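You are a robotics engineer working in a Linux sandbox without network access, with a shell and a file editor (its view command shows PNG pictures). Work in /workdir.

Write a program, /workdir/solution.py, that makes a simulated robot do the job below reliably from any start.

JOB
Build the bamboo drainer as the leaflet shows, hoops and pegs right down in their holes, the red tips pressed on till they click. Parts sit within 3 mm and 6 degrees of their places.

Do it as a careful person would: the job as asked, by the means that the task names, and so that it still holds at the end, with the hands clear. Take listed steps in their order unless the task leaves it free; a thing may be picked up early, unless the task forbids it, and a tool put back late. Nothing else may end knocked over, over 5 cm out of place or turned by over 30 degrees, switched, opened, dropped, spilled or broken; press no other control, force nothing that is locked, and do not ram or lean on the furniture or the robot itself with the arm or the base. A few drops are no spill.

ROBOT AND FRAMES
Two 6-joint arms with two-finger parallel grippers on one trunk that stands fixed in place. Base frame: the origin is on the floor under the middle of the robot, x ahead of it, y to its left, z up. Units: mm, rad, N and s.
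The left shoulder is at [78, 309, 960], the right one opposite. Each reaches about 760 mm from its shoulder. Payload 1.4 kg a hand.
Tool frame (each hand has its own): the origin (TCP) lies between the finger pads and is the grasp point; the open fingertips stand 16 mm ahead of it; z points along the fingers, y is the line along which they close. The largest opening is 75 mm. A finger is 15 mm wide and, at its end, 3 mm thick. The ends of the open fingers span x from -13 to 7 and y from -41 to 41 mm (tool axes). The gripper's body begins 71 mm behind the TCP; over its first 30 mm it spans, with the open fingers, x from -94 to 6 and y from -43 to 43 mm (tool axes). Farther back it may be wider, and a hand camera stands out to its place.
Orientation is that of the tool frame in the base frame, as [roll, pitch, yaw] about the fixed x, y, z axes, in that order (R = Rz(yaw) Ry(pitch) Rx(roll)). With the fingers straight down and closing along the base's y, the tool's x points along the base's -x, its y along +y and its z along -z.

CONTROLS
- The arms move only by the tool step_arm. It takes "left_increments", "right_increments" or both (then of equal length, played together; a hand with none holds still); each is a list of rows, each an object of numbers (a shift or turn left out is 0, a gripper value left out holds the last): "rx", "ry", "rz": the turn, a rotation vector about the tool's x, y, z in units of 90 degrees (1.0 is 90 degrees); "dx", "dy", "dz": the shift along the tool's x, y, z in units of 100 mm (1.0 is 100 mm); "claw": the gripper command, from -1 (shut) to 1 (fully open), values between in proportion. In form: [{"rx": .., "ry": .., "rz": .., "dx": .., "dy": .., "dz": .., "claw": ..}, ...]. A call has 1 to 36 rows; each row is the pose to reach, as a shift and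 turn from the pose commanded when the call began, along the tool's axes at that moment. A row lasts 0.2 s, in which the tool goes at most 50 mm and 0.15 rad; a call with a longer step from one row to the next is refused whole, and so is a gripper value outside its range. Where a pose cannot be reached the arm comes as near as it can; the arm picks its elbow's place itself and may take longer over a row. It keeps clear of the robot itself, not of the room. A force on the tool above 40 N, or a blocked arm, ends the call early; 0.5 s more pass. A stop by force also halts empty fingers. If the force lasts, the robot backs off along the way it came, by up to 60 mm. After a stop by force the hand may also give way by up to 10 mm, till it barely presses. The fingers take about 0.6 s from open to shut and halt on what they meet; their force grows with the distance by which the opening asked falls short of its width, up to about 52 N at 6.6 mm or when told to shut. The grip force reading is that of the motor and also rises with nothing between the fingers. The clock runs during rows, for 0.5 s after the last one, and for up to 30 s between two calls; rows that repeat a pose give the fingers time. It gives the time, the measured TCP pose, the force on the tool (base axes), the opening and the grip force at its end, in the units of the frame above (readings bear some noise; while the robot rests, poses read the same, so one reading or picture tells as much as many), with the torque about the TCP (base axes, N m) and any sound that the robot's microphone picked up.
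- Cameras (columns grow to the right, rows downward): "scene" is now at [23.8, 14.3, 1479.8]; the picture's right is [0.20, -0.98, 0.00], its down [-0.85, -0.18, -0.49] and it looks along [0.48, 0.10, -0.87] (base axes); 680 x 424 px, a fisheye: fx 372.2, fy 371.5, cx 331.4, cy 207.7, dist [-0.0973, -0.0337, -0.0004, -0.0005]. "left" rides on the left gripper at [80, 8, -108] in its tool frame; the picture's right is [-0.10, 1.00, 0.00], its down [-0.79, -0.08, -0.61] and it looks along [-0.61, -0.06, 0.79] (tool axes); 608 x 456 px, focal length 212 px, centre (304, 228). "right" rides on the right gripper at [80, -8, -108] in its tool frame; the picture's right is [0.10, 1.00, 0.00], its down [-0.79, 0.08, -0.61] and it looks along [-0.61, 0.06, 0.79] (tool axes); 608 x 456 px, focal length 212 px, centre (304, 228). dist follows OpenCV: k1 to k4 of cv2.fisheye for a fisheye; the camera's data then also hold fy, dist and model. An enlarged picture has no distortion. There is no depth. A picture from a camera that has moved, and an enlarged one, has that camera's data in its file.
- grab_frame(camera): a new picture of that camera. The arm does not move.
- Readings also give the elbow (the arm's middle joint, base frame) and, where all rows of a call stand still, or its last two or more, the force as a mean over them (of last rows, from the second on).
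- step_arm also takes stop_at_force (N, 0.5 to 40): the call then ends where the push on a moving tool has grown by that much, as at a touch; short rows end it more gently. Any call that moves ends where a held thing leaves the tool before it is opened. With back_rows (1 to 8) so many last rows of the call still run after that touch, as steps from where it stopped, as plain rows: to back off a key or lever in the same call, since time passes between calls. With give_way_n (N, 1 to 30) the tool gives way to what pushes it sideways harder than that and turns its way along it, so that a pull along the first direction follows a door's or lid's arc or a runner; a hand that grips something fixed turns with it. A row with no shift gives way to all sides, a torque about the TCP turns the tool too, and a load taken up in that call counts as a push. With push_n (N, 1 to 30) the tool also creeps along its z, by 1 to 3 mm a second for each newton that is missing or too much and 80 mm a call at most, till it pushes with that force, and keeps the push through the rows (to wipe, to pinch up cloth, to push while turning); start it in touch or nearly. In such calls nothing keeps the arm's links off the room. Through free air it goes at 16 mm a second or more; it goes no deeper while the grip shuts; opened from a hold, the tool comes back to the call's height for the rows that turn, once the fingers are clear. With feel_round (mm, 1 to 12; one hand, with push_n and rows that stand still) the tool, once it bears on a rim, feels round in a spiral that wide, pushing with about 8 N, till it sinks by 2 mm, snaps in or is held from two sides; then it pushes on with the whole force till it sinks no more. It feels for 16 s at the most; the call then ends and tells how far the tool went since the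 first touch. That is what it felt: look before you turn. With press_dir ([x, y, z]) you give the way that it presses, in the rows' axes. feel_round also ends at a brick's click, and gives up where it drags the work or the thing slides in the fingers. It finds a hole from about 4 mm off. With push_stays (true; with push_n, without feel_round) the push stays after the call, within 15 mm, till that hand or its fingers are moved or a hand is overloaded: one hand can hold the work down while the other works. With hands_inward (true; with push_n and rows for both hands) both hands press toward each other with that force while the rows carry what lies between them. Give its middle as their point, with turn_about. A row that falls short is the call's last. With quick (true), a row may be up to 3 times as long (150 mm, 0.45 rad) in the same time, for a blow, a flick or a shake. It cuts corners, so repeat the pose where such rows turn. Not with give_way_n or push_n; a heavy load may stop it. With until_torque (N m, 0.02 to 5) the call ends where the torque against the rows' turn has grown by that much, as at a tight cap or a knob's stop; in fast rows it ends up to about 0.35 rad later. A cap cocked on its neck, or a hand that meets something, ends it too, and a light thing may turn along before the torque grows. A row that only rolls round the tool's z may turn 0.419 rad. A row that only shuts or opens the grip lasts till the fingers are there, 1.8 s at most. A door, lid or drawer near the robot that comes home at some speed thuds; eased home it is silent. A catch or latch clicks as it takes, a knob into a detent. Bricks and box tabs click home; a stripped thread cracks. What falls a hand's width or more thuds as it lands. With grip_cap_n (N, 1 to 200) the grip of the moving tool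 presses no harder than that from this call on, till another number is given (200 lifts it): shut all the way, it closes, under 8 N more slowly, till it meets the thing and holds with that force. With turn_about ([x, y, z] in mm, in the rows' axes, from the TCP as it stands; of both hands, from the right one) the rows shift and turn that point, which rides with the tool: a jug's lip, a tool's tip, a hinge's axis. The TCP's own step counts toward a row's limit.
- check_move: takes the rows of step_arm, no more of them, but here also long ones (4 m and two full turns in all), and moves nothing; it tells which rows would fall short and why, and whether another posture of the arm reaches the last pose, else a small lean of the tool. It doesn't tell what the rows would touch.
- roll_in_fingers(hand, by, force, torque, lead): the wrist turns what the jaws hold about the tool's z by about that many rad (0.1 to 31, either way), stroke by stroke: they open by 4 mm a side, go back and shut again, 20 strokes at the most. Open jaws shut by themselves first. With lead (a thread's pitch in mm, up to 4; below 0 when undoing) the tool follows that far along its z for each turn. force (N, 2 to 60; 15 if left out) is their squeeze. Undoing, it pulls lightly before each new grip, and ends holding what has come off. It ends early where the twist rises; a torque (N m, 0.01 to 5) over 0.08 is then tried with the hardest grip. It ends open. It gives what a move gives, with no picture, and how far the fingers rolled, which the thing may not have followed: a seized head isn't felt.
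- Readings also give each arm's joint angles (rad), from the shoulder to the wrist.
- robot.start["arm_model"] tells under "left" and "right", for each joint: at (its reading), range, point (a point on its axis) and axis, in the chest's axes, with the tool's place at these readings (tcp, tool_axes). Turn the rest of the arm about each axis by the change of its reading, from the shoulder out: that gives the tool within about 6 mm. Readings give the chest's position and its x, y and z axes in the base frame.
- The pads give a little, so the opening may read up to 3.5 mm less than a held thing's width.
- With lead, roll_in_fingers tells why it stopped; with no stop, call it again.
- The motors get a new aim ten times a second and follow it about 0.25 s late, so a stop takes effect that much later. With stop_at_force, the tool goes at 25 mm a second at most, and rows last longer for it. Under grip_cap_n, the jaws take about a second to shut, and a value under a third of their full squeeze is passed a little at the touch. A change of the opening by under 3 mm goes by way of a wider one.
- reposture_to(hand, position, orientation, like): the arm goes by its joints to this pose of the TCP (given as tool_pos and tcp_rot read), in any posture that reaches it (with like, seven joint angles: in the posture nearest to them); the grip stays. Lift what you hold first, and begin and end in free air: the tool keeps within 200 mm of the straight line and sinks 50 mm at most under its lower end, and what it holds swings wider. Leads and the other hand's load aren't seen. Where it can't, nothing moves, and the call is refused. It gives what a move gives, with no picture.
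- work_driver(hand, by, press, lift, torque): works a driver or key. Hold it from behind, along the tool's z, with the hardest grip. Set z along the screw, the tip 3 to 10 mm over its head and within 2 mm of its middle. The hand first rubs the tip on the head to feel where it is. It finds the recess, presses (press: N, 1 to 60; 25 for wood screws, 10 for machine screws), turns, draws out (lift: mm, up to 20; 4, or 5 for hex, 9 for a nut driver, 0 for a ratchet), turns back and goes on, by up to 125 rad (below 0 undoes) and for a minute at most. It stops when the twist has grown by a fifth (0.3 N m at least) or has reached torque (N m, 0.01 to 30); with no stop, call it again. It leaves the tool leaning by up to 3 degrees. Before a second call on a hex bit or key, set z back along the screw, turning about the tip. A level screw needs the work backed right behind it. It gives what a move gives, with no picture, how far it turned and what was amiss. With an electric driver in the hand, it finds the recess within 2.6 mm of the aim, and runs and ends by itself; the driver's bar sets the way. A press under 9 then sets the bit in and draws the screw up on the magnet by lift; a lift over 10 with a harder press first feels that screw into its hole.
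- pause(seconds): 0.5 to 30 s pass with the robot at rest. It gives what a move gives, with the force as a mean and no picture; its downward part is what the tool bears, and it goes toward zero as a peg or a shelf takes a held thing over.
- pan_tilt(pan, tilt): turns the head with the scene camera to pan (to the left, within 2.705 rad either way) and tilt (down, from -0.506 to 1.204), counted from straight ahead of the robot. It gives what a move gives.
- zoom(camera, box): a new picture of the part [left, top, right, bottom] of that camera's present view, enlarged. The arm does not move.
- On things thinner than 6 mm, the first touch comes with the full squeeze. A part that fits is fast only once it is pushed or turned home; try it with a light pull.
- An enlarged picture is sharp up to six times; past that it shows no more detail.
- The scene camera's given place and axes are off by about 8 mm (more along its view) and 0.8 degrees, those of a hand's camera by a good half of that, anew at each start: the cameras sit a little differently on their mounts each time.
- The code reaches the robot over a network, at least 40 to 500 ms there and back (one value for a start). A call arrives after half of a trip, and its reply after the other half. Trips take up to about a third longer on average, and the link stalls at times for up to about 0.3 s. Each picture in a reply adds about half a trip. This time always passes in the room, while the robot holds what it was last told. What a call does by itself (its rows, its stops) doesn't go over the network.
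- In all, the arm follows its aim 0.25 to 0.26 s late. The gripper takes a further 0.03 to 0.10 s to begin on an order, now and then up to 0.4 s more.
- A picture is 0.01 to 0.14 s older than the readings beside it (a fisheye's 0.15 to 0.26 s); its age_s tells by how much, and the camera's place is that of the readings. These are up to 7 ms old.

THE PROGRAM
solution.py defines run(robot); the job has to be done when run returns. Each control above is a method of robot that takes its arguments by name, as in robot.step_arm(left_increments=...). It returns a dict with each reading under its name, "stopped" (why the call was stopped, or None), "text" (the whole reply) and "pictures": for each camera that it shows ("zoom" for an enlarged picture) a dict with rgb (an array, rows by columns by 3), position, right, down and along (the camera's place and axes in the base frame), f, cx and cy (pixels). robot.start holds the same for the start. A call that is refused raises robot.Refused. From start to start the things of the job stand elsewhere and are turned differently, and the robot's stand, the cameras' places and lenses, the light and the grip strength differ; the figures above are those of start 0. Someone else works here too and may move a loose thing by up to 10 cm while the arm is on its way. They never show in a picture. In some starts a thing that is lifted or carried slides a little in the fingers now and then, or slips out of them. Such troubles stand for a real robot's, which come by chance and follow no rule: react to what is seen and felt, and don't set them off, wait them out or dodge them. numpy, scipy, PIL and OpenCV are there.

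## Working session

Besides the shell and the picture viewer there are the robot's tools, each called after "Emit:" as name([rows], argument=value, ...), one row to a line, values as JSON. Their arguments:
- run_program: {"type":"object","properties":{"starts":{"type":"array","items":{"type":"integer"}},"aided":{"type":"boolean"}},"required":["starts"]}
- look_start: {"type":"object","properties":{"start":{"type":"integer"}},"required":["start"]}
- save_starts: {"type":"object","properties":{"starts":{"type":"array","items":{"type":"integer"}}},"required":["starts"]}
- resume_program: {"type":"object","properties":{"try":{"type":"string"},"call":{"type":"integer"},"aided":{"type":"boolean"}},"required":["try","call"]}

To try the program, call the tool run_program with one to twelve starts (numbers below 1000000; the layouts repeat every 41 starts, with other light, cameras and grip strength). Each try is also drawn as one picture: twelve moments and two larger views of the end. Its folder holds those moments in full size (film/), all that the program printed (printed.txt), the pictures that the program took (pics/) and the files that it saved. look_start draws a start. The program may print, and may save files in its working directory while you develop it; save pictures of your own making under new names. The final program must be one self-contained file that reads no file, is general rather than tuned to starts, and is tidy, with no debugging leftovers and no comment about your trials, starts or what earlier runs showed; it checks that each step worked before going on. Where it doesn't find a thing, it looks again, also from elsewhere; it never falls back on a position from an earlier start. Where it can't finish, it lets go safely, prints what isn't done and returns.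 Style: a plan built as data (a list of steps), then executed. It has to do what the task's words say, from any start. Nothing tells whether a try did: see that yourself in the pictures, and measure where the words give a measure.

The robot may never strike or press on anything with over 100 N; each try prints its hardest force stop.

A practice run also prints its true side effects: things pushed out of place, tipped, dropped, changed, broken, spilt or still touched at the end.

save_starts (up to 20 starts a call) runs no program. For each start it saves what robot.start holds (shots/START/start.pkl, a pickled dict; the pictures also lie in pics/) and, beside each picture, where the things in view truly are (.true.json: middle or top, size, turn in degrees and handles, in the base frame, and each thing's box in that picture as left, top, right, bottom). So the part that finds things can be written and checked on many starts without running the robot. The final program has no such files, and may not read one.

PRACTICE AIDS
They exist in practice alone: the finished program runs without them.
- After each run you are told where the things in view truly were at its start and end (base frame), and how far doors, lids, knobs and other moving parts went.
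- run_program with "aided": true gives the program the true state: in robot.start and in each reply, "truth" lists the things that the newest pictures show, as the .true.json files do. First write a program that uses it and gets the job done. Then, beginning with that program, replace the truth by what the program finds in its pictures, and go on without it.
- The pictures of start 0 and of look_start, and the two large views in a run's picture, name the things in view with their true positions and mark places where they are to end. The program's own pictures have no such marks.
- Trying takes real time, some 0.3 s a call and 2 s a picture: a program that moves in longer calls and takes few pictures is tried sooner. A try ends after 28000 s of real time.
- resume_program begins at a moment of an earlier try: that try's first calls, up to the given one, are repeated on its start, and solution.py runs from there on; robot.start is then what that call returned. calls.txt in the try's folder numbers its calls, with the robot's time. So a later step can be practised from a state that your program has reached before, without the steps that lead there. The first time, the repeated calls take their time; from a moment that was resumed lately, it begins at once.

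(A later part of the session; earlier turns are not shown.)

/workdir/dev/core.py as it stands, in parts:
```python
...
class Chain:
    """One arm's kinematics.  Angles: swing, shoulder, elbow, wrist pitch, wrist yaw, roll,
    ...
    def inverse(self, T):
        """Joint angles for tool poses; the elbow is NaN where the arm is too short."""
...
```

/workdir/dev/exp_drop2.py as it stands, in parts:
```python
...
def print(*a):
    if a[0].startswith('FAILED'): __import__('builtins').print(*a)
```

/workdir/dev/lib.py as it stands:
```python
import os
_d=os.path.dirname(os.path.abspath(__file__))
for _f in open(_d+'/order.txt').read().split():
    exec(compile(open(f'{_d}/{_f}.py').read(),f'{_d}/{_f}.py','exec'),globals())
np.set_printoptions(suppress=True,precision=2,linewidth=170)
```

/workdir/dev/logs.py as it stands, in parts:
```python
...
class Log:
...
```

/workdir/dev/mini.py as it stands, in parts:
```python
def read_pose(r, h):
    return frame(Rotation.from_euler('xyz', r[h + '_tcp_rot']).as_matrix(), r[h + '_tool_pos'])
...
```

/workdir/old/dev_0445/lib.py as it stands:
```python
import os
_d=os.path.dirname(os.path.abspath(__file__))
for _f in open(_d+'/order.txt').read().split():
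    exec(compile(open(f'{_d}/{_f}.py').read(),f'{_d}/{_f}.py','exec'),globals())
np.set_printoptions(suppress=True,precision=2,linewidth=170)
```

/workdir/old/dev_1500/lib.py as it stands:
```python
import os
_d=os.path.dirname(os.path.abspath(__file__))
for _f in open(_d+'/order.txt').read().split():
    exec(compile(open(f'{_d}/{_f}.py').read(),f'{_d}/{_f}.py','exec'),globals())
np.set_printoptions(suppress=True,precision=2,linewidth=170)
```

```bash
cd /workdir && grep -v '^\s*$' runs/030_start53/printed.txt | grep -E 'Once more|Not done|Stopped|built|stopover' | cut -c1-150 | uniq -c | head -60; ls runs/030_start53 | head; cat dev/tr.sh; cat dev/exp_drop2.py
```

```text
calls.txt
film
film.png
log.pkl
pics
printed.txt
solution.py
trace.txt
#!/bin/bash
# tr.sh RUN from to : trace without fits
awk -v a=$2 -v b=$3 '$1>=a && $1<=b' /workdir/runs/$1/trace.txt | grep -v "${4:-fit pic}" | cut -c1-120


# ---------------------------------------------------------------- dev: let parts fall to test the recovery
_D = {}; _RNG = np.random.default_rng(1)
_work1 = work
def work(robot):
    rng = np.random.default_rng(int(abs(robot.start['right_tool_pos'][0] * 1000 + robot.start['left_tool_pos'][1] * 10)))
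    kinds = [TALL_HOOP, LOW_HOOP, CUP, DIVIDER, LONG_PEG, SHORT_PEG, TIP]
    for i in rng.permutation(7)[:DROPS]:
        _D[kinds[i]] = MOMENTS[rng.integers(len(MOMENTS))]
    _say('DROPS', [(k.name, v) for k, v in _D.items()])
    _work1(robot)
DROPS, MOMENTS, TRIES = 7, ('low', 'low', 'high'), 5
def _drop(arm, h):
    _say(' retreat DROP', h.kind.name, _D.pop(h.kind), _f(carry(arm.tool @ h.held.T, 0 * UP), 0))
    arm.set_opening(min(75, h.kind.width + 10)); arm.set_opening(0.0)
    raise Trouble('the held thing has left the tool')
_go1, _travel1 = Arm.go, Arm.travel
def _go(arm, poses, pace=20.0):
    h = _H[0]
    _go1(arm, poses, pace)
    if h is not None and h.held and h.kind in _D:
        rise = (arm.tool - h.way_out[0])[2, 3] - h.kind.travel * (h.origin.holder is not None)
        if rise > 8:
            extra = {'low': 8.0, 'high': 35.0}[_D[h.kind]]
            _go1(arm, [shifted(arm.tool, [_RNG.normal() * 2, _RNG.normal() * 2, extra])], 10.0)
            _drop(arm, h)
def _travel(arm, goal, ceiling, load=(), opening=None):
    h = _H[0]
    if h is not None and h.held and h.kind in _D:
        _travel1(arm, (goal + arm.q) / 2, ceiling, load, opening)
        _drop(arm, h)
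    _travel1(arm, goal, ceiling, load, opening)
Arm.go, Arm.travel = _go, _travel

_plan1, _insist1 = make_plan, insist
def make_plan(base, arms):
    plan = _plan1(base, arms); first = [next(s for s in plan if s.number == n) for n in range(2, 8)]
    return first + [s for s in plan if s.number == 8 and s.spot[:2] == first[-1].spot[:2]]
def insist(action, *a):
    if action is not carry_out: return _insist1(action, *a)
    try: _insist1(action, *a); _say(' RESULT ok', a[2].kind.name)
    except Trouble as t:
        _say(' RESULT FAILED', a[2].kind.name, t); print('FAILED', a[2].kind.name)
        for p in list(a[0].parts):
            if p.pose is None and p.kind is a[2].kind: a[0].parts.remove(p)
def print(*a):
    if a[0].startswith('FAILED'): __import__('builtins').print(*a)
```

```bash
cd /workdir && cat dev/arm.py dev/calib.py
```

```text
# ---------------------------------------------------------------- one arm

# Per joint: about how far (rad) it lags its aim through friction, and how stiff it is (N mm / rad).
FRICTION = np.radians([0.13, 0.7, 0.3, 0.27, 0.27, 0.22])
STIFFNESS = np.array([80e3, 80e3, 80e3, 10e3, 10e3, 10e3])
SLACK = 2.5 * FRICTION    # no joint that is held back is driven harder than by so much more lag
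# The usual errors of the told kinematics: joint zeros, joint gains, the root's pose and the camera's.
ERROR_SIZES = np.r_[[0.035] * 6, [0.01] * 6, 8.0, 8.0, 8.0, 0.006, 0.006, 0.02, [3.0] * 3, [0.01] * 3]
FIX_NOISE = np.array([0.8, 0.8, 0.8, 0.003, 0.003, 0.003])
HAND_PICTURE = (608, 456)


def read_pose(reply, side):
    return frame(Rotation.from_euler('xyz', reply[side + '_tcp_rot']).as_matrix(), reply[side + '_tool_pos'])


class Model:
    """Where an arm's camera and fingers truly are at the joint angles that it reads."""

    def __init__(self, start, side):
        self.told = Chain(start['arm_model'][side], np.array(start['chest position']))
        self.root = self.told.root
        self.told_mount = inv(read_pose(start, side)) @ told_pose(start['pictures'][side])
        self.mount = self.told_mount
        self.shell = PALM + [camera_housing(self.mount)]
        self.fixes = []
        self.assume(np.zeros(len(ERROR_SIZES)))

    def assume(self, errors):
        self.errors = errors
        self.zeros, self.gains, root, mount = np.split(errors * ERROR_SIZES, 4)
        self.footing = nudged(frame(None, self.root), root) @ frame(None, -self.root)
        self.wrist_mount = nudged(self.mount, mount)

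    def camera(self, q):
        return self.footing @ self.told.forward(q * (1 + self.gains) + self.zeros) @ self.wrist_mount

    def forward(self, q):
        return self.camera(q) @ inv(self.mount)

    def inverse(self, T):
        true = self.told.inverse(inv(self.footing) @ T @ self.mount @ inv(self.wrist_mount))
        return (true - self.zeros) / (1 + self.gains)

    def margin(self, q):
        return np.minimum(self.told.margin(q), self.told.margin(q * (1 + self.gains) + self.zeros) + 0.03)

    def jacobian(self, q, point):
        """How the tool's point moves and turns with each joint."""
        T = self.forward(q + np.vstack([np.zeros(6), 1e-4 * np.eye(6)])) @ frame(None, point)
        return np.array([gap(T[0], moved) for moved in T[1:]]).T / 1e-4

    def learn(self, q, camera):
        """Takes in that the camera was seen to be at this pose at these angles."""
        self.fixes.append((q, camera))
        angles = np.array([fix[0] for fix in self.fixes])

        def misfit(errors):
            self.assume(errors)
            misses = [gap(T, fix[1]) / FIX_NOISE for T, fix in zip(self.camera(angles), self.fixes)]
            return np.r_[np.ravel(misses), errors]

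        self.assume(least_squares(misfit, self.errors, loss='soft_l1', f_scale=2.0).x)


class Arm:
    """Moves one arm by its joints' aims, making up for their friction and softness."""

    def __init__(self, robot, side):
        self.robot, self.side, self.model = robot, side, Model(robot.start, side)
        self.sounds = []
        self.read(robot.start)
        self.aim, self.heading, self.sag = self.q, np.zeros(6), np.zeros(6)
        self.rest = np.array([0.8 if side == 'left' else -0.8, -0.25, -0.15, -0.2, 0.0, 0.0])

    def read(self, reply):
        self.reply, self.opening = reply, reply[self.side + '_opening']
        self.q = self.model.told.inverse(read_pose(reply, self.side))
        self.sounds += [str(reply['heard'])] if reply.get('heard') else []

    @property
    def tool(self):
        return self.model.forward(self.q)

    @property
    def strain(self):
        """How far the joints lag their aims, apart from friction.  In free air that is their sag."""
        return self.aim - self.q - self.heading * FRICTION

    def drive(self, aims, opening=None, **options):
        """Sends the motors to these aims, one a row."""
        told = self.model.told
        aims = np.clip(aims, told.low + 0.003, told.high - 0.003)
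        for first in range(0, len(aims), 36):
            some, rows = aims[first:first + 36], []
            for D in inv(told.forward(self.aim)) @ told.forward(some):
                step = np.r_[D[:3, 3] / 100, rotvec(D[:3, :3]) / (np.pi / 2)]
                rows.append(dict(zip(('dx', 'dy', 'dz', 'rx', 'ry', 'rz'), step.tolist())))
                if opening is not None:
                    rows[-1]['claw'] = float(2 * opening / FULL_OPENING - 1)
            try:
                self.read(self.robot.step_arm(**{self.side + '_increments': rows}, **options))
            except self.robot.Refused as refusal:
                raise Trouble(f'a move of the {self.side} arm was refused: {refusal}') from refusal
            self.aim = some[-1]
            if self.reply['stopped']:
                self.aim, self.heading = self.q, np.zeros(6)
                raise Trouble(self.reply['stopped'].split(';')[0])

    def paced(self, way, pace):
        """Joint angles along the way, easing in and out, at most pace (mm) apart at the tool."""
        way = np.vstack([a + np.outer(np.arange(6) / 6, b - a) for a, b in zip(way, way[1:])] + [way[-1]])
        T = self.model.told.forward(way)
        steps = np.array([gap(a, b) for a, b in zip(T, T[1:])])
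        done = np.r_[0, np.cumsum(np.maximum(np.linalg.norm(steps[:, :3], axis=1),
                                             np.linalg.norm(steps[:, 3:], axis=1) * 350) + 1e-9)]
        t = np.linspace(0, 1, 2 + int(1.5 * done[-1] / pace))[1:]
        return np.array([np.interp(t * t * (3 - 2 * t) * done[-1], done, angles) for angles in way.T]).T

    def follow(self, way, pace=30.0, opening=None, boost=0.0):
        """Goes through these joint angles."""
        strain = np.clip(self.strain, self.sag - SLACK, self.sag + SLACK)
        last, aims = self.q, []
        for q in self.paced(np.vstack([self.q, way]), pace):
            self.heading = np.clip(self.heading + (q - last) / 3e-4, -1, 1)
            aims.append(q + strain + self.heading * FRICTION * (1 + boost))
            last = q
        self.drive(self.paced(np.array([self.aim, aims[0]]), 40.0)[:-1].tolist() + aims + aims[-1:], opening)

    def reach(self, poses):
        q = self.model.inverse(poses)
        if self.model.margin(q).min() < 0:
            raise Trouble(f'the {self.side} arm does not reach that far')
        return q

    def go(self, poses, pace=20.0):
        """Takes the tool through these poses, to one in free air."""
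        if len(poses):
            self.follow(self.reach(poses), pace)
            self.sag = self.strain

    def settle(self, goal, point, tolerance, tries=5):
        """Creeps till the tool's point is where goal has it, by the wrist and elbow where they can do it."""
        asked, before = np.zeros(6), self.q
        for _ in range(tries):
            miss = gap(self.tool @ frame(None, point), goal @ frame(None, point)) / tolerance
            if np.abs(miss).max() < 1:
                return True
            J = self.model.jacobian(self.q, point) / tolerance[:, None]
            for joints in ([3, 4, 5], [2, 3, 4, 5], [1, 2, 3, 4, 5], [0, 2, 3, 4, 5], [0, 1, 2, 3, 4, 5]):
                part, change = J[:, joints], np.zeros(6)
                change[joints] = np.linalg.solve(part.T @ part + 400 * np.eye(len(joints)), part.T @ miss)
                if np.abs(miss - J @ change).max() < 0.7:
                    break
            change[np.abs(J * change).max(0) < 0.15] = 0
            stuck = (asked * change > 0) & ((self.q - before) * asked < 0.35 * asked ** 2)
            asked, before = change, self.q
            self.follow(self.q + 0.8 * change, 8.0, boost=0.25 * stuck)
        return False

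    def spiral(self, goal, point, radius):
        """Goes down to the goal while the tool's point circles out to that radius and back, feeling for a way in."""
        t = np.linspace(0, 1, 73)[1:, None]
        turn = 12 * np.pi * t
        circles = radius * np.minimum(t / 0.85, (1 - t) / 0.15) * np.c_[np.cos(turn), np.sin(turn), 0 * t]
        way = self.q + np.minimum(7 * t, 0.7 + 0.3 * t) * (self.reach(goal) - self.q)
        way[:, 2:5] += circles @ np.linalg.pinv(self.model.jacobian(self.q, point)[:3, 2:5], 0.1).T
        self.follow(way, 3.0)

    def bear(self, q, lag, point, force):
        """Aims at these angles and so far beyond that the tool's point presses down with that force."""
        aim = q + lag - force * self.model.jacobian(q, point)[2] / STIFFNESS
        self.drive(self.paced(np.array([self.aim, aim]), 12.0))

    def travel(self, goal, ceiling, load=(), opening=None):
        """Goes to these joint angles, keeping the hand and its load above the ceiling on the way."""
        way = self.q + np.outer(np.linspace(0, 1, 13)[1:], goal - self.q)
        solids = self.model.shell + fingers(FULL_OPENING) + list(load)
        for _ in range(25):
            way[:-1, 1] -= 0.02 * (lowest(solids, self.model.forward(way[:-1])) < ceiling)
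        self.follow(way, 36.0, opening)
        self.sag = self.strain

    def rise(self, ceiling, load=()):
        """Goes straight up till the hand and its load are above the ceiling."""
        rise = ceiling - lowest(self.model.shell + fingers(self.opening) + list(load), self.tool)
        if rise > 0:
            way = column(self.model, self.tool, self.tool[:3, 3], rise + 5.0)
            self.go(way[:max(1, np.argmin(np.r_[self.model.margin(self.model.inverse(way)) >= 0, False]))], 12.0)

    def park(self, ceiling, load=()):
        self.rise(ceiling, load)
        self.travel(self.rest, ceiling, load)

    def set_opening(self, opening, **options):
        self.drive([self.aim] * 4, opening, **options)

    def view(self, points, margin):
        """An enlarged picture of the points from the hand's camera."""
        seen = around(carry(inv(self.model.camera(self.q)), points), margin)
        pixels = seen[:, :2] / np.maximum(seen[:, 2:], 20.0) / HAND_VIEW * HAND_PICTURE / 2 + np.divide(HAND_PICTURE, 2)
        return View(enlarged(self.robot, self.side, pixels, HAND_PICTURE, HAND_PICTURE), self.model.camera(self.q))

    def in_the_way(self):
        """The fingers, as they hide or shade things before the hand's camera."""
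        return [Body(fingers(self.opening - np.clip(self.opening - 8.0, -0.8, 4.0), self.opening + 1.0), self.tool)]


# ---------------------------------------------------------------- getting to know an arm

FIXES = 8
FINGER_OUTLINE = np.array([(6.5, 45.3, -10.0), (6.5, 40.7, 15.5), (6.5, 39.8, 16.6), (6.5, 37.6, 15.2),
                           (-3.7, 37.5, 15.2), (-16.5, 37.5, 1.5), (-24.0, 37.5, -10.0)])    # of an open finger
FINGERTIPS = FINGER_OUTLINE[2] * [[1, 1, 1], [1, -1, 1]]


def lookouts(model, base, ceiling, count):
    """Joint angles, far apart, at which the hand keeps well above the table and sees the base's holes."""
    toward = np.arctan2(*(base[:3, 3] - model.root)[1::-1])
    q = CHANCE.uniform([toward - 0.7, -0.2, -0.9, -1.5, -0.7, -1.0], [toward + 0.9, 1.0, 0.6, -0.15, 0.7, 1.0],
                       (20000, 6))
    q[:, 0] = toward + (q[:, 0] - toward) * np.sign(model.root[1])
    tools, holes = model.forward(q), carry(base, HOLES)
    seen = carry(inv(tools @ model.mount), holes)
    height = carry(tools, model.mount[:3, 3])[:, 2] - base[2, 3]
    good = ((np.abs(seen[..., :2]) < 0.8 * HAND_VIEW * seen[..., 2:]).all((1, 2))
            & (np.linalg.norm(seen, axis=2).max(1) < np.minimum(520, 2.1 * height))
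            & (tools[:, 0, 3] > model.root[0] + 190) & (tools[:, 0, 3] < base[0, 3] + 60))
    hand = model.shell[:-2] + fingers(FULL_OPENING)
    q = np.array([angles for angles, T in zip(q[good][:400], tools[good])
                  if lowest(hand + model.shell[-1:], T) > ceiling
                  and hidden([Body(hand, T)], carry(T, model.mount[:3, 3]), holes).sum() <= 1]).reshape(-1, 6)
    chosen = list(q[np.argsort(np.linalg.norm(q - q.mean(0), axis=1))[:1]])
    while 0 < len(chosen) < count:
        chosen.append(q[np.linalg.norm(q[:, None] - chosen, axis=2).min(1).argmax()])
    return chosen


def mount_from_fingers(views, mount):
    """The camera's pose in the tool frame, from like pictures of the open fingers before different things; or None."""
    lines = [line for outline in (FINGER_OUTLINE, FINGER_OUTLINE * [1, -1, 1]) for line in zip(outline, outline[1:])]
    blend = {'rgb': np.mean([view.rgb for view in views], 0), 'f': views[0].f,
             **dict(zip(('cx', 'cy'), views[0].centre))}
    fit = align(View(blend, mount), Body([Block(PALM[0].corners, lines)], np.eye(4)), [],
                own_axes(inv(mount), doubt((4.0, 4.0, 8.0), 0.5)), mount[:3, 3], tries=600)
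    return inv(fit.T) @ mount if fit.support > 0.85 else None


def calibrate(arm, bench):
    """Looks at the bare base from several postures to learn where the camera and the fingers truly are."""
    arm.model = model = Model(arm.robot.start, arm.side)
    base, ceiling, finger_views, mount = bench.base.T, bench.ceiling() + 40.0, [], None
    for q in lookouts(model, base, ceiling, 2 * FIXES):
        arm.travel(q, ceiling, opening=FULL_OPENING)
        arm.drive([arm.aim])
        view = arm.view(carry(base, HOLES), 25.0 + 45.0 / (1 + len(model.fixes)))
        seen = base_from_holes(view, base[2, 3])
        if seen is not None:
            model.learn(arm.q, base @ inv(seen) @ view.T)
        if mount is None:
            finger_views.append(arm.view(carry(arm.tool, FINGERTIPS), 22.0))
            mount = mount_from_fingers(finger_views, model.told_mount) if len(finger_views) >= 4 else None
        if mount is not None:
            model.mount, model.shell = mount, PALM + [camera_housing(mount)]
            if len(model.fixes) >= FIXES:
                break
    arm.park(ceiling)
    bench.review()
    if mount is None or len(model.fixes) < FIXES:
        raise Trouble(f'the {arm.side} hand could not make out the base or its own fingers')
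    if np.abs(carry(bench.base.T, HOLES) - carry(base, HOLES)).max() > 5.0:
        raise Trouble('the base has been moved')
```

```bash
cd /workdir && bash dev/tr.sh 030_start53 200 560 | grep -v -E 'settle|bear|go ' | head -90; ls runs/030_start53/film
```

```text
200   slack [2 3 5] [-0.5 -1.0 4.3 14.3 2.5 2.9]
201   slack [2 3 5] [0.2 -1.1 3.6 14.7 1.9 3.8]
202   slack [2 3 5] [0.2 -1.1 3.5 14.2 1.4 3.1]
204   opening 6.9 grip 0.0
205   opening 24.2 grip 0.2
205   slack [2 3 4] [-0.2 -1.1 4.6 11.8 2.8 2.3]
207  SEEN tall hoop [0.1 0.2 -1.1][0.2 -0.2 0.0]
210  RESULT ok tall hoop
213  retreat Trouble: neither hand can bring the low hoop to its place
216  retreat Trouble: neither hand can bring the low hoop to its place
219  retreat Trouble: neither hand can bring the low hoop to its place
222  retreat Trouble: neither hand can bring the low hoop to its place
225  retreat Trouble: neither hand can bring the low hoop to its place
225  RESULT FAILED low hoop neither hand can bring the low hoop to its place
228 TAKE cup [521 316 797] lean 10 left 
243   opening 57.7 grip 15.6
245  retreat DROP cup low [513 313 791]
246   opening 68.6 grip 0.0
247   opening 57.0 grip 16.1
247  retreat Trouble: the held thing has left the tool
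252 FIT [123.5 2.2 0.0] base [0.0 0.0 1.0]
256  retreat Trouble: the hand does not see the cup between its fingers
258  PUT BACK
258 FIT [520.5 315.7 752.4] None [0.0 0.0 1.0]
261   slack [2 4] [-1.4 -0.3 15.4 2.2 11.2 2.1]
262   slack [2 4 5] [-0.2 -0.4 20.0 2.0 11.1 2.9]
264   opening 74.8 grip 0.1
264   slack [1 2] [1.1 -4.9 4.0 0.1 -1.3 1.6]
271  SEARCH cup 130.0 Bench [546 315 799][0.0 0.0 1.0]
271 TAKE cup [546 315 799] lean 20 left 
284   opening 56.8 grip 15.0
287 FIT [123.5 2.2 0.0] base [0.0 0.0 1.0]
289   look  ERR [-1.1 0.2 -0.0] tilt true 1 mine 1
291   look  ERR [-0.3 1.5 0.8] tilt true 1 mine 1
293   look  ERR [-0.6 1.3 0.8] tilt true 0 mine 0
293  enter lean 20 [9.7 -10.6 30.9][-0.1 -0.1 -0.4]
295   slack [2 3] [0.6 -1.3 6.3 -3.1 1.4 0.9]
296   slack [2 3] [0.3 -1.6 5.0 -2.7 1.2 0.9]
297   slack [2 3] [1.4 -2.0 7.2 -4.0 0.9 0.2]
299   look [7.2 -2.9 27.4][-0.0 -0.7 -0.0] ERR [-0.5 1.0 0.4] tilt true 1 mine 1
299   slack [2 3] [1.7 -1.6 5.5 -2.5 0.3 0.4]
300   slack [2 3] [0.5 -1.5 6.7 -3.1 1.0 0.9]
301   slack [2 3] [0.4 -1.3 6.8 -3.4 0.8 0.9]
302   slack [2 3] [0.1 -1.4 7.6 -4.6 1.1 1.0]
303   slack [2 3] [1.6 -1.4 7.2 -3.1 0.4 0.7]
305   look [6.7 -3.4 27.1][-0.3 -0.7 -0.0] ERR [0.0 0.7 0.1] tilt true 1 mine 1
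305   slack [2 3] [0.2 -1.3 6.4 -3.1 1.2 0.4]
306   slack [2 3] [-0.4 -1.4 7.5 -4.6 1.7 1.3]
307   slack [2 3] [1.0 -1.3 7.1 -4.1 1.4 0.9]
308   slack [2 3] [0.6 -1.3 7.3 -4.0 1.2 0.2]
309   slack [2 3 4] [0.7 -1.3 7.2 -3.7 2.5 0.3]
311   look [8.8 -2.8 28.3][-0.1 -1.2 0.1] ERR [-0.3 1.1 0.3] tilt true 1 mine 1
311   slack [2 3] [0.6 -1.2 7.5 -3.5 0.6 0.2]
312   slack [2 3] [1.7 -1.3 6.1 -3.2 1.7 0.3]
313   slack [2 3] [0.7 -1.1 6.9 -3.1 1.1 0.3]
314   slack [2 3] [-0.3 -1.3 7.7 -4.6 1.4 0.9]
315   slack [2 3] [1.9 -1.2 7.1 -4.0 0.8 0.9]
317   look [6.8 -3.0 28.1][-0.2 -0.9 0.1] ERR [0.0 1.0 0.1] tilt true 1 mine 1
317   slack [2 3] [0.8 -1.1 7.1 -4.2 0.9 1.3]
318   slack [2 3] [-0.3 -1.3 7.7 -3.1 1.1 1.2]
319   slack [2 3] [1.7 -1.1 7.7 -4.8 1.3 1.3]
320   slack [2 3] [1.1 -1.1 8.2 -4.9 0.7 1.5]
321   slack [2 3] [0.6 -1.1 7.8 -4.7 1.0 1.2]
323   wriggle [10.0 -4.1 11.7][-0.2 -1.1 -0.2] F [5 -3 2]
323   corr [-0.3 0.3 0.6] bias [0.0 0.0 0.0]
324   slack [1 2 3] [1.5 -2.6 8.2 -2.6 -1.1 -1.0]
325  enter lean 22 [12.8 -6.3 34.8][-1.0 -1.9 -0.0]
326   slack [2] [1.8 -0.3 3.3 -0.2 1.5 -0.2]
327   slack [2] [0.2 -0.2 3.1 0.8 1.8 -0.1]
328   slack [2] [0.9 -0.3 4.2 -1.9 1.7 -0.1]
329   slack [2] [0.1 -0.3 4.5 -1.4 1.2 -0.2]
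331   look [3.5 -2.6 22.4][-0.2 -0.3 -0.1] ERR [-0.1 0.7 -0.1] tilt true 0 mine 0
331   slack [2] [1.7 -0.3 4.3 -1.2 1.1 0.2]
332   slack [2] [1.3 -0.3 4.2 -2.4 1.1 -0.1]
333   slack [2] [1.2 -0.3 4.4 -1.1 0.9 0.4]
334   slack [2] [1.6 -0.4 4.5 -2.4 1.6 0.1]
335   slack [2] [0.4 -0.2 3.1 -0.9 1.2 0.2]
337   look [0.8 -1.3 21.3][-0.0 0.2 -0.1] ERR [-0.5 0.8 -0.2] tilt true 0 mine 0
337   slack [2 3] [1.6 -0.2 4.4 -2.5 0.8 0.1]
338   slack [2 3] [2.2 -0.3 6.8 -3.9 1.1 0.0]
339   slack [2] [0.5 -0.3 6.3 -2.2 1.4 0.6]
340   slack [2] [1.0 -0.4 6.5 -2.1 1.4 0.9]
341   slack [2 3] [0.6 -0.4 5.6 -2.9 1.1 0.9]
343   wriggle [10.2 -7.1 10.5][-0.6 -1.3 0.1] F [-2 2 4]
343   corr [0.3 -0.2 -0.4] bias [-0.3 0.3 0.6]
344   slack [2] [0.0 -2.4 7.7 -1.9 -1.1 1.3]
345  enter lean 22 [9.9 -5.8 31.8][-1.3 -1.6 0.2]
347   slack [2] [0.9 -0.1 5.6 -1.1 1.2 -0.3]
348   slack [2] [-0.2 0.0 3.6 -1.1 0.6 -0.5]
349   slack [2 3] [1.7 -0.1 4.9 -2.5 0.6 0.1]
00_0s.png
01_103s.png
02_227s.png
03_501s.png
04_965s.png
05_1329s.png
06_2022s.png
07_2761s.png
08_3573s.png
09_4183s.png
10_4892s.png
11_5495s.png
```

View /workdir/runs/030_start53/film.png

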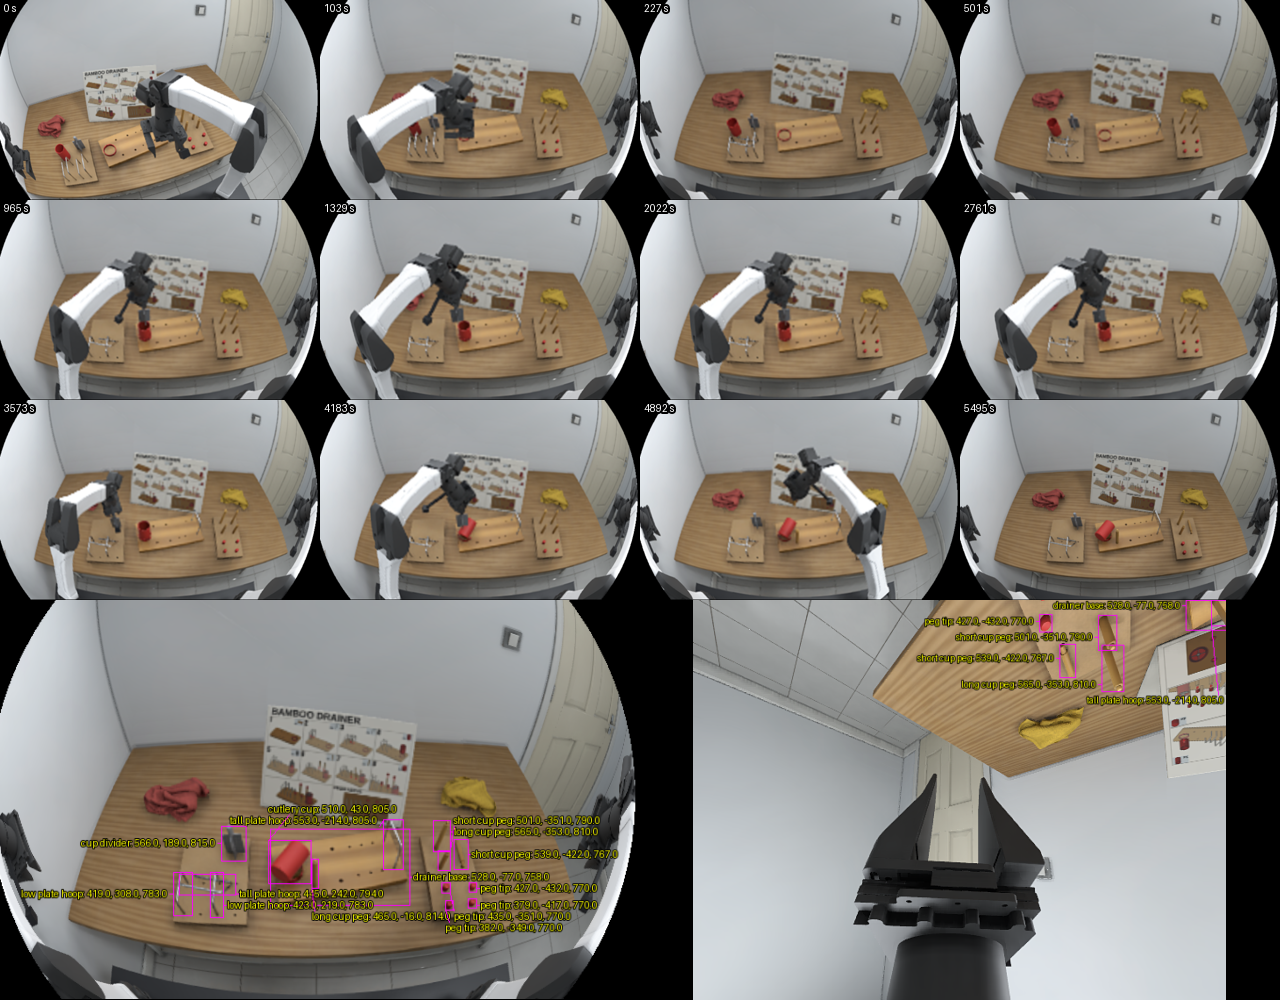

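View /workdir/runs/030_start53/film/05_1329s.png

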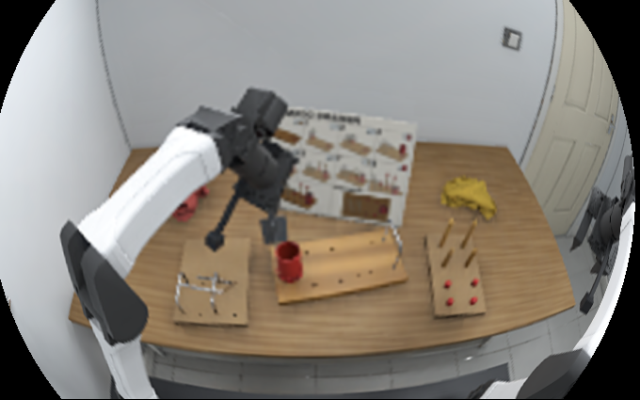

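```bash
cd /workdir && bash dev/tr.sh 030_start53 360 520 | grep -v -E 'slack' | head -70; cat dev/dbg.py | head -120
```

```text
362   settle False [4.8 -1.4 3.1][-0.3 -1.0 0.2]
363   look [4.8 -2.1 22.9][-0.4 -1.0 0.2] ERR [-0.2 1.2 0.1] tilt true 1 mine 1
368   settle False [3.8 -2.6 4.7][-0.4 -0.9 0.0]
369   look [4.2 -1.4 23.5][-0.4 -0.9 0.0] ERR [-0.6 0.8 -0.4] tilt true 1 mine 1
373   settle False [1.7 0.1 1.1][-0.2 0.2 0.0]
375   wriggle [8.1 -5.3 11.6][-0.3 -1.2 0.1] F [-3 3 -1]
375   corr [-0.3 0.2 0.5] bias [-0.1 0.1 0.2]
376   bear 0.0 [7.8 -4.5 11.2][-0.3 -1.2 0.1] F [-4 1 2]
377   bear 3.0 [7.6 -4.8 11.0][-0.4 -1.3 0.1] F [4 -2 6]
378   bear 0.0 [3.5 -3.6 15.0][-0.1 -0.5 0.0] F [-5 4 0]
379   go [6.5 -5.4 25.8][-0.5 -1.1 -0.2] F [-2 1 -2]
379  enter lean 21 [6.5 -5.4 25.8][-0.5 -1.1 -0.2]
384   settle False [-0.3 -1.1 0.4][0.4 -0.0 0.1]
385   look [0.4 0.5 19.0][0.3 -0.0 0.2] ERR [-0.1 0.4 0.7] tilt true 0 mine 0
389   settle False [0.5 0.8 0.8][0.1 0.3 -0.2]
391   wriggle [0.8 0.3 2.2][0.3 0.3 0.3] F [3 -1 -0]
391   corr [0.0 -0.0 -0.0] bias [-0.4 0.3 0.7]
392   bear 0.0 [0.8 -0.4 -1.1][0.2 0.1 0.2] F [-4 1 2]
393   bear 0.0 [1.3 -0.2 -1.1][0.0 -0.0 0.1] F [6 -4 4]
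394   bear 0.0 [1.1 -1.4 -0.2][0.2 0.2 0.1] F [-7 3 -0]
397   settle False [1.8 -1.2 4.3][0.2 0.3 0.2]
398   look [1.1 -1.4 3.1][0.2 0.3 0.2] ERR [-0.1 0.7 -0.2] tilt true 0 mine 0
398  SEEN cup [-0.2 -0.3 4.2][0.3 0.3 0.0]
399   opening 74.6 grip 0.0
401  SEEN cup [-0.0 -0.1 0.3][0.1 -0.1 -0.0]
403  RESULT ok cup
406 TAKE divider [558 215 808] lean 30 left 
412   settle True [0.0 -0.6 -0.3][0.0 0.7 0.0]
415   settle True [0.7 -0.4 -0.9][0.2 0.3 -0.2]
416   opening 12.7 grip 53.2
418  retreat DROP divider high [548 218 819]
419   opening 23.6 grip 0.2
420   opening 0.1 grip 40.4
420  retreat Trouble: the held thing has left the tool
421   opening 31.7 grip 0.1
427  SEARCH divider 130.0 Bench [546 216 809][0.0 0.0 1.0]
427 TAKE divider [546 216 809] lean 30 left 
433   settle True [1.7 -0.2 -0.2][0.1 0.6 0.6]
437   settle True [1.0 -0.1 1.5][0.1 0.2 0.2]
438   opening 12.7 grip 53.0
441 FIT [123.5 2.2 4.0] base [0.0 0.0 1.0]
443   look  ERR [-1.4 1.5 -0.0] tilt true 5 mine 5
443  enter lean 25 [-21.3 15.8 107.2][3.2 4.3 1.0]
448   settle False [4.3 -3.4 13.6][0.0 0.3 0.1]
449   look [3.3 -3.7 105.3][0.2 0.4 0.0] ERR [-1.2 1.9 0.3] tilt true 0 mine 0
454   settle False [6.5 -4.3 17.3][-0.2 -0.4 0.1]
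455   look [6.0 -5.2 110.4][-0.2 -0.4 0.1] ERR [-1.1 1.8 -0.6] tilt true 1 mine 1
460   settle False [6.0 -3.6 16.3][-0.0 -0.3 0.1]
461   look [6.2 -3.9 109.9][-0.0 -0.3 0.1] ERR [-0.9 2.1 -0.2] tilt true 0 mine 1
466   settle False [6.9 -4.6 14.3][-0.0 -0.3 -0.2]
467   look [7.5 -3.9 107.4][-0.0 -0.3 -0.2] ERR [-0.7 2.0 -0.6] tilt true 1 mine 0
471   settle False [7.3 -4.3 17.5][-0.1 -0.3 -0.0]
473   wriggle [13.4 -7.8 98.2][-0.7 -1.2 0.1] F [3 -2 1]
473   corr [-6.2 3.6 10.9] bias [0.0 0.0 0.0]
474   bear 0.0 [4.4 -3.5 102.7][-0.0 0.1 0.1] F [-3 2 -2]
475   go [12.4 -8.5 99.9][-0.4 -0.4 0.1] F [-2 2 -2]
475  enter lean 31 [12.4 -8.5 99.9][-0.4 -0.4 0.1]
480   settle False [5.9 -2.6 16.7][-0.3 -0.3 0.0]
481   look [4.5 -3.9 109.2][-0.3 -0.3 -0.0] ERR [-0.7 1.7 0.1] tilt true 1 mine 1
486   settle False [4.8 -2.8 13.7][-0.1 -0.0 0.0]
487   look [4.8 -3.0 106.6][-0.0 0.0 -0.0] ERR [-1.0 1.4 -0.5] tilt true 0 mine 0
492   settle False [5.2 -3.4 14.9][-0.2 -0.2 0.1]
493   look [5.7 -2.4 107.8][-0.1 -0.3 0.0] ERR [-0.4 2.1 -0.4] tilt true 0 mine 1
498   settle False [6.2 -3.4 16.0][-0.0 -0.5 -0.0]
499   look [7.0 -2.5 109.6][-0.1 -0.5 -0.1] ERR [-0.3 1.1 -0.6] tilt true 1 mine 1
503   settle False [5.9 -3.8 17.9][-0.1 -0.2 0.0]
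505   wriggle [9.4 -6.2 95.1][-0.5 -0.9 0.0] F [1 -1 -0]
505   corr [-4.7 2.8 8.3] bias [-6.2 3.6 10.9]
506   bear 0.0 [4.7 -2.1 103.5][-0.3 -0.1 0.0] F [3 -3 -0]
507   go [11.3 -6.6 103.1][-0.5 -0.8 -0.2] F [-0 -0 -2]


# ---------------------------------------------------------------- dev tracing
import traceback as _tb
_R = None; _T = []; _Q = [0]
def _say(*a): _T.append('%3d ' % len(_R.log) + ' '.join(str(x) for x in a))
def _f(v, n=1): return '[' + ' '.join('%.*f' % (n, x) for x in np.ravel(v)) + ']'
def _g(g): return _f(g[:3]) + _f(np.degrees(g[3:]))
_view_init = View.__init__
def _vi(self, picture, T): _view_init(self, picture, T); self.n = picture.get('n')
View.__init__ = _vi
_align = align
def align(view, body, others, likely, pivot=(0, 0, 0), tries=150, swell=0.08):
    f = _align(view, body, others, likely, pivot, tries, swell)
    if not _Q[0]: _R.note('fit', view.n, view.outline(body.at(f.T), others)[1].astype(np.float32), f.support, f.T, body.T, view.T)
    if _Q[0]: return f
    if tries > 100 and _H[0] is not None: _R.note('ctx', view.n, _H[0].kind.name, _H[0].arm.tool, _H[0].arm.opening, likely, pivot)
    if tries > 100:
        P = frame(None, pivot)
        _say('   fit pic', view.n, 'solids', len(body.solids), 'sup %.2f n %d' % (f.support, f.count), 'moved', _g(gap(body.T @ P, f.T @ P)))
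    return f
def _wrap(cls, name, after=None, before=None):
    f = getattr(cls, name)
    def g(self, *a, **k):
        if before: before(self, *a, **k)
        r = f(self, *a, **k)
        if after: after(self, r, *a, **k)
        return r
    setattr(cls, name, g)
_H = [None, None]
_fit0 = Track.fit
def _fit(t, view, others, drift, carrier=np.eye(4)):
    _Q[0] = _H[0] is not None and t is _H[0].held and drift is not HELD_FAST
    try: return _fit0(t, view, others, drift, carrier)
    finally: _Q[0] = 0
Track.fit = _fit
def _acc(t, fit, carrier=np.eye(4)):
    g = gap(carrier @ t.T @ frame(None, t.pivot), fit.T @ frame(None, t.pivot))
    if _H[0] is not None and t is _H[0].held and np.linalg.norm(g[:3]) > 2.5: _say('  SLID', _g(g), 'sup %.2f' % fit.support)
_wrap(Track, 'accept', before=_acc)
_wrap(Bench, 'search', after=lambda b, r, t, m, reach, eye: _R and len(_R.log) > 75 and _say(' SEARCH', t.kind.name, reach, type(eye).__name__, r is not None and _f(carry(r, t.kind.height / 2 * UP), 0) + _f(r[:3, 2])))
def _slack(a, *x, **k):
    over = np.abs(a.strain - a.sag) > SLACK
    if over.any(): _say('  slack', np.flatnonzero(over), _f((a.strain - a.sag) / FRICTION))
_wrap(Arm, 'follow', before=_slack)
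def _off():
    h, seat = _H
    return _g(h.offset(seat)) if h is not None and h.held is not None and seat is not None else ''
def _lean(T): return '%.0f' % np.degrees(np.arccos(min(1, -T[2, 2])))
def _take(h): _H[:] = h, None; _say('TAKE', h.kind.name, _f(h.part.middle, 0), 'lean', _lean(h.grasp), h.arm.side, '' if stands(h.part.T) else 'TUMBLED ' + _f(h.part.T[:3, 2]))
_wrap(Handler, 'take', before=_take)
_wrap(Handler, 'deliver', before=lambda h, p: (_H.__setitem__(1, None), _say('FIT', _f(p.pose[:3, 3]), p.holder and p.holder.kind.name, _f(p.pose[:3, 2]))))
def _enter(h, seat, aside): _H[:] = h, seat; _say(' enter lean', _lean(h.arm.tool), _off())
_wrap(Handler, 'enter', before=_enter, after=lambda h, r, *a: _say('  corr', _f(r), 'bias', _f(h.bias)))
def _truth(h):
    t = next((r['truth'] for _, _, r in _R.log[::-1] if 'truth' in r), None)
    if not t or h.held is None: return ''
    me = carry(h.arm.tool @ h.held.T, h.kind.height / 2 * UP); key = h.kind.name.split()[-1]
    mine = [x for x in t if x['name'].split()[-1] == key]
    if not mine: return ''
    x = min(mine, key=lambda x: np.linalg.norm(x['centre'] - me))
    b = _R.start['truth']; b = next((y for y in b if y['name'] == 'drainer base'), None)
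    if b is None: return ''
    c = np.array(b['centre']) + [0, 0, 7]; seen = h.as_seen(h.bench.base.T)
    T = seen @ inv(frame(h.bench.base.T[:3, :3], c))
    return 'ERR ' + _f(me - carry(T, x['centre'])) + ' tilt true %s mine %.0f' % (x['tilt'], np.degrees(np.arccos(min(1, (h.arm.tool @ h.held.T)[2, 2]))))
_wrap(Handler, 'look', after=lambda h, r, *a, **k: h.held is not None and _say('  look', _off(), _truth(h)))
_wrap(Arm, 'settle', after=lambda a, r, goal, point, *x, **k: _say('  settle', r, _g(gap(goal @ frame(None, point), a.tool @ frame(None, point)))))
_wrap(Arm, 'go', after=lambda a, r, *x, **k: _off() and _say('  go', _off(), 'F', _f(a.reply[a.side + '_force'], 0)))
_wrap(Arm, 'spiral', after=lambda a, r, *x, **k: _say('  wriggle', _off(), 'F', _f(a.reply[a.side + '_force'], 0)))
_wrap(Arm, 'bear', after=lambda a, r, q, lag, p, force: _say('  bear', force, _off(), 'F', _f(a.reply[a.side + '_force'], 0)))
_wrap(Arm, 'set_opening', after=lambda a, r, *x, **k: _say('  opening', a.opening, 'grip', a.reply[a.side + '_grasp_force']))
_wrap(Handler, 'seen_in_place', after=lambda h, r, view, seat: _say(' SEEN', h.kind.name, None if r is None else _g(gap(seat, r))))
_wrap(Handler, 'put_back', before=lambda h: _say(' PUT BACK'))
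def _tr(self, *a): Exception.__init__(self, *a); _R and _say(' retreat Trouble:', *a)
Trouble.__init__ = _tr
def _read(a, r, reply):
    t = [l for l in reply['text'].split('\n') if l and not l.startswith(('left', 'right', 'time', 'chest', 'head', 'stops so far'))]
    if _R and len(_R.log) > 1 and (t or reply.get('stopped')): _say('  !!', t, reply.get('stopped'))
_wrap(Arm, 'read', after=_read)
work = run
def run(robot):
    global _R
    _R = Rec(robot)
    try:
        work(_R)
    except Exception:
        _say(_tb.format_exc()[-1500:]); print(_T[-1].strip().split('\n')[-1])
    finally:
        _R.save(); open('trace.txt', 'w').write('\n'.join(_T) + '\n')
_wrap(Handler, 'set_upright', before=lambda h, t: _say(' UPRIGHT'))
_wrap(Handler, 'sees_whole', after=lambda h, r: _say(' WHOLE', r))
```

```bash
cd /workdir && cat dev/logs.py | head -40; sed -n 60,135p dev/core.py
```

```text
import pickle, glob, json, os, numpy as np, cv2
class Log:
    def __init__(s, d):
        s.d=d; L=pickle.load(open(d+'/log.pkl','rb')); s.log=L['log']; s.notes=L['notes']
        s.files=[f for f in sorted(glob.glob(d+'/pics/*.png'),key=lambda f:int(os.path.basename(f).split('_')[0])) if not os.path.basename(f).startswith('000')]
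        s.meta={p['n']:(i,c,p) for i,(n,kw,r) in enumerate(s.log) for c,p in r.get('pictures',{}).items() if 'n' in p}
    def pic(s,n):
        p=dict(s.meta[n][2]); p['rgb']=np.ascontiguousarray(cv2.imread(s.files[n])[:,:,::-1]); return p
    return np.r_[B[:3, 3] - A[:3, 3], rotvec(B[:3, :3] @ A[:3, :3].T)]


def yaw_of(T):
    return np.arctan2(T[1, 0], T[0, 0])


def wrap(angle, period=2 * np.pi):
    return (angle + period / 2) % period - period / 2


# ---------------------------------------------------------------- kinematics

SHOULDER_OUT, UPPER_ARM, FOREARM, WRIST_LINK = 20.0, 264.0, (245.0, 60.0), 74.0
WRIST_TO_TCP = np.array([44.0, 0.0, 166.3])
FINGERS_DOWN = np.diag([-1.0, 1.0, -1.0])
LEAST_BEND = 0.15


class Chain:
    """One arm's kinematics.  Angles: swing, shoulder, elbow, wrist pitch, wrist yaw, roll,
    all zero with the upper arm upright and the fingers straight down."""

    def __init__(self, model, chest):
        keep = [0, 1, 3, 4, 5, 6]
        side = np.sign(model['axis'][0][2])
        self.root = np.array([*model['point'][0][:2], 0.0]) + chest
        sign = np.array([side, 1, 1, 1, -side, side])
        zero = np.array([0, 0, 1, 1, 1, 0]) * np.pi / 2
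        ends = (np.array(model['range'])[keep] - zero[:, None]) * sign[:, None]
        self.low, self.high = ends.min(1), ends.max(1)
        self.low[2] = LEAST_BEND - np.arctan2(*FOREARM)

    def links(self, q):
        """The frames after each joint, and the tool's."""
        q = np.asarray(q, float)
        offsets = (self.root, (SHOULDER_OUT, 0, 0), (0, 0, UPPER_ARM), (FOREARM[0], 0, FOREARM[1]),
                   (0, 0, -WRIST_LINK), (0, 0, 0))
        signs = (1, 1, 1, 1, 1, -1)
        frames, T = [], np.eye(4)
        for i, axis in enumerate('zyyyxz'):
            T = T @ frame(rot_about(axis, signs[i] * q[..., i]), offsets[i])
            frames.append(T)
        return frames + [T @ frame(FINGERS_DOWN, FINGERS_DOWN @ WRIST_TO_TCP)]

    def forward(self, q):
        return self.links(q)[-1]

    def inverse(self, T):
        """Joint angles for tool poses; the elbow is NaN where the arm is too short."""
        R = T[..., :3, :3]
        wrist = T[..., :3, 3] - R @ WRIST_TO_TCP - self.root
        swing = np.arctan2(wrist[..., 1], wrist[..., 0])
        M = rot_about('z', -swing) @ R @ FINGERS_DOWN
        pitch = np.arctan2(M[..., 0, 2], M[..., 2, 2])
        yaw = -np.arcsin(np.clip(M[..., 1, 2], -1, 1))
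        roll = -np.arctan2(M[..., 1, 0], M[..., 1, 1])
        out = np.hypot(wrist[..., 0], wrist[..., 1]) + WRIST_LINK * np.sin(pitch) - SHOULDER_OUT
        rise = wrist[..., 2] + WRIST_LINK * np.cos(pitch)
        fore = np.hypot(*FOREARM)
        cosine = (out ** 2 + rise ** 2 - UPPER_ARM ** 2 - fore ** 2) / (2 * UPPER_ARM * fore)
        bend = np.where(np.abs(cosine) < 1, np.arccos(np.clip(cosine, -1, 1)), np.nan)
        shoulder = np.arctan2(out, rise) - np.arctan2(fore * np.sin(bend), UPPER_ARM + fore * np.cos(bend))
        elbow = bend - np.arctan2(*FOREARM)
        return np.stack([swing, shoulder, elbow, pitch - shoulder - elbow, yaw, roll], -1)

    def margin(self, q):
        """How far the angles are from the joints' ends (rad); negative when out of reach."""
        spare = np.minimum(q - self.low, self.high - q).min(-1)
        stretch = 4 * (np.cos(LEAST_BEND / 2) - np.cos((q[..., 2] + np.arctan2(*FOREARM)) / 2))
        return np.nan_to_num(np.minimum(spare, stretch), nan=-1.0)


def aimed(p, heading, lean, roll=0.0):
    """A tool pose whose fingers lean from straight down toward heading, rolled about that line."""
    return frame(rot_about('z', heading) @ rot_about('x', roll) @ rot_about('y', np.pi - lean), p)
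```

```bash
cd /workdir && cat > /tmp/q.py <<'E'
import sys; sys.path.insert(0,'dev')
from lib import *
from logs import Log
np.set_printoptions(precision=3,suppress=True,linewidth=200)
L=Log('runs/030_start53')
st=L.log[0][2]
print(L.log[0][0], [k for k in st][:30])
m=st['arm_model']['left']; print(np.array(m['range']))
ch=Chain(m,np.array(st['chest position'])); print(ch.low,ch.high)
for i in list(range(440,462))+list(range(290,300))+list(range(380,386)):
    n,kw,r=L.log[i]
    if n!='step_arm': continue
    q=ch.inverse(read_pose(r,'left'))
    ex=[l for l in r['text'].split('\n') if l and not l.startswith(('left','right','time','chest','head'))]
    print(i,len(kw['left_increments']),q,np.array(r['left_joint angles']),np.round(r['left_force']),ex)
E
python3 /tmp/q.py
```

```text
start ['stopped', 'text', 'time', 'left_tool_pos', 'left_tcp_rot', 'left_force', 'left_ft_torque', 'left_opening', 'left_grasp_force', 'left_joint angles', 'left_elbow', 'right_tool_pos', 'right_tcp_rot', 'right_force', 'right_ft_torque', 'right_opening', 'right_grasp_force', 'right_joint angles', 'right_elbow', 'chest position', 'chest axes', 'head pan, tilt', 'truth', 'arm_model', 'pictures']
[[-2.583  3.019]
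 [-1.536  2.059]
 [ 0.     0.   ]
 [ 0.035  3.054]
 [-1.536  1.536]
 [ 0.035  3.107]
 [-2.059  2.059]]
[-3.019 -1.536 -1.181 -3.107 -1.536 -2.059] [ 2.583  2.059  1.484 -0.035  1.536  2.059]
441 23 [-0.526  0.672 -0.651 -0.466  0.012 -0.029] [0.525 0.672 0.    0.92  1.105 1.583 0.028] [-4.  2. -2.] []
443 5 [-0.526  0.705 -0.653 -0.539  0.006 -0.027] [0.525 0.705 0.    0.916 1.033 1.576 0.026] [-2.  2.  0.] []
444 3 [-0.528  0.704 -0.643 -0.553  0.    -0.028] [0.527 0.703 0.    0.929 1.018 1.571 0.028] [ 2. -2.  0.] []
445 2 [-0.522  0.675 -0.629 -0.573 -0.005 -0.026] [0.522 0.674 0.    0.944 0.997 1.567 0.026] [ 9. -5.  3.] []
446 3 [-0.528  0.675 -0.624 -0.581 -0.002 -0.024] [0.529 0.674 0.    0.949 0.988 1.567 0.023] [-0.  0. -1.] []
447 3 [-0.526  0.673 -0.625 -0.582 -0.006 -0.022] [0.525 0.67  0.    0.949 0.986 1.566 0.023] [ 4. -2.  1.] []
449 3 [-0.524  0.664 -0.61  -0.593 -0.006 -0.021] [0.524 0.665 0.    0.958 0.979 1.564 0.021] [ 5. -4.  2.] []
450 3 [-0.524  0.666 -0.614 -0.59  -0.006 -0.021] [0.524 0.665 0.    0.958 0.979 1.564 0.021] [-0.  2. -2.] []
451 3 [-0.523  0.66  -0.615 -0.591 -0.008 -0.021] [0.524 0.661 0.    0.953 0.981 1.564 0.021] [ 4. -2.  1.] []
452 4 [-0.524  0.666 -0.62  -0.589 -0.005 -0.021] [0.524 0.665 0.    0.951 0.981 1.566 0.021] [-6.  2. -3.] []
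453 4 [-0.524  0.663 -0.624 -0.59  -0.006 -0.021] [0.524 0.663 0.    0.946 0.983 1.564 0.021] [ 4. -3.  1.] []
455 4 [-0.522  0.658 -0.622 -0.589 -0.011 -0.02 ] [0.522 0.658 0.    0.949 0.983 1.559 0.019] [ 3. -2.  1.] []
456 4 [-0.522  0.674 -0.629 -0.587 -0.008 -0.016] [0.522 0.674 0.    0.942 0.984 1.564 0.017] [ 2. -1.  0.] []
457 4 [-0.522  0.667 -0.62  -0.591 -0.001 -0.017] [0.522 0.667 0.    0.953 0.979 1.567 0.017] [ 2. -2.  1.] []
458 4 [-0.521  0.661 -0.616 -0.592 -0.012 -0.018] [0.52  0.661 0.    0.955 0.979 1.559 0.017] [-1.  1. -1.] []
459 4 [-0.523  0.662 -0.617 -0.593 -0.004 -0.019] [0.522 0.661 0.    0.953 0.979 1.566 0.017] [-2.  1. -0.] []
461 4 [-0.521  0.665 -0.628 -0.59  -0.007 -0.019] [0.52  0.663 0.    0.944 0.979 1.562 0.019] [-0.  0.  1.] []
291 4 [-0.528  0.91  -0.578 -0.702 -0.036  0.07 ] [ 0.529  0.909  0.     0.995  0.867  1.534 -0.07 ] [-1.  0. -1.] []
293 4 [-0.523  0.898 -0.533 -0.719 -0.042  0.071] [ 0.522  0.899  0.     1.035  0.853  1.529 -0.072] [ 7. -5. -0.] []
294 3 [-0.521  0.899 -0.516 -0.725 -0.038  0.072] [ 0.52   0.899  0.     1.056  0.845  1.534 -0.072] [ 8. -6. -0.] []
295 2 [-0.52   0.883 -0.5   -0.745 -0.036  0.072] [ 0.518  0.883  0.     1.07   0.827  1.536 -0.073] [-2.  0. -1.] []
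296 2 [-0.522  0.879 -0.498 -0.75  -0.035  0.075] [ 0.522  0.88   0.     1.073  0.822  1.538 -0.073] [ 4. -2. -1.] []
297 3 [-0.523  0.868 -0.485 -0.761 -0.029  0.072] [ 0.524  0.867  0.     1.086  0.81   1.543 -0.072] [ 2. -1. -0.] []
299 3 [-0.52   0.866 -0.483 -0.763 -0.036  0.07 ] [ 0.52   0.866  0.     1.089  0.805  1.536 -0.07 ] [ 4. -3. -1.] []
380 2 [-0.523  0.857 -0.45  -0.779 -0.035  0.069] [ 0.524  0.857  0.     1.119  0.792  1.536 -0.068] [ 6. -4.  0.] []
381 2 [-0.524  0.858 -0.437 -0.785 -0.032  0.068] [ 0.524  0.859  0.     1.134  0.785  1.539 -0.07 ] [-2.  1. -2.] []
382 2 [-0.525  0.857 -0.436 -0.785 -0.03   0.07 ] [ 0.525  0.857  0.     1.134  0.787  1.541 -0.07 ] [ 2. -0. -2.] []
383 2 [-0.526  0.858 -0.438 -0.782 -0.028  0.065] [ 0.525  0.857  0.     1.134  0.787  1.541 -0.066] [ 3. -2.  0.] []
385 2 [-0.522  0.858 -0.431 -0.79  -0.031  0.063] [ 0.522  0.859  0.     1.138  0.782  1.539 -0.065] [-4.  2. -1.] []
```

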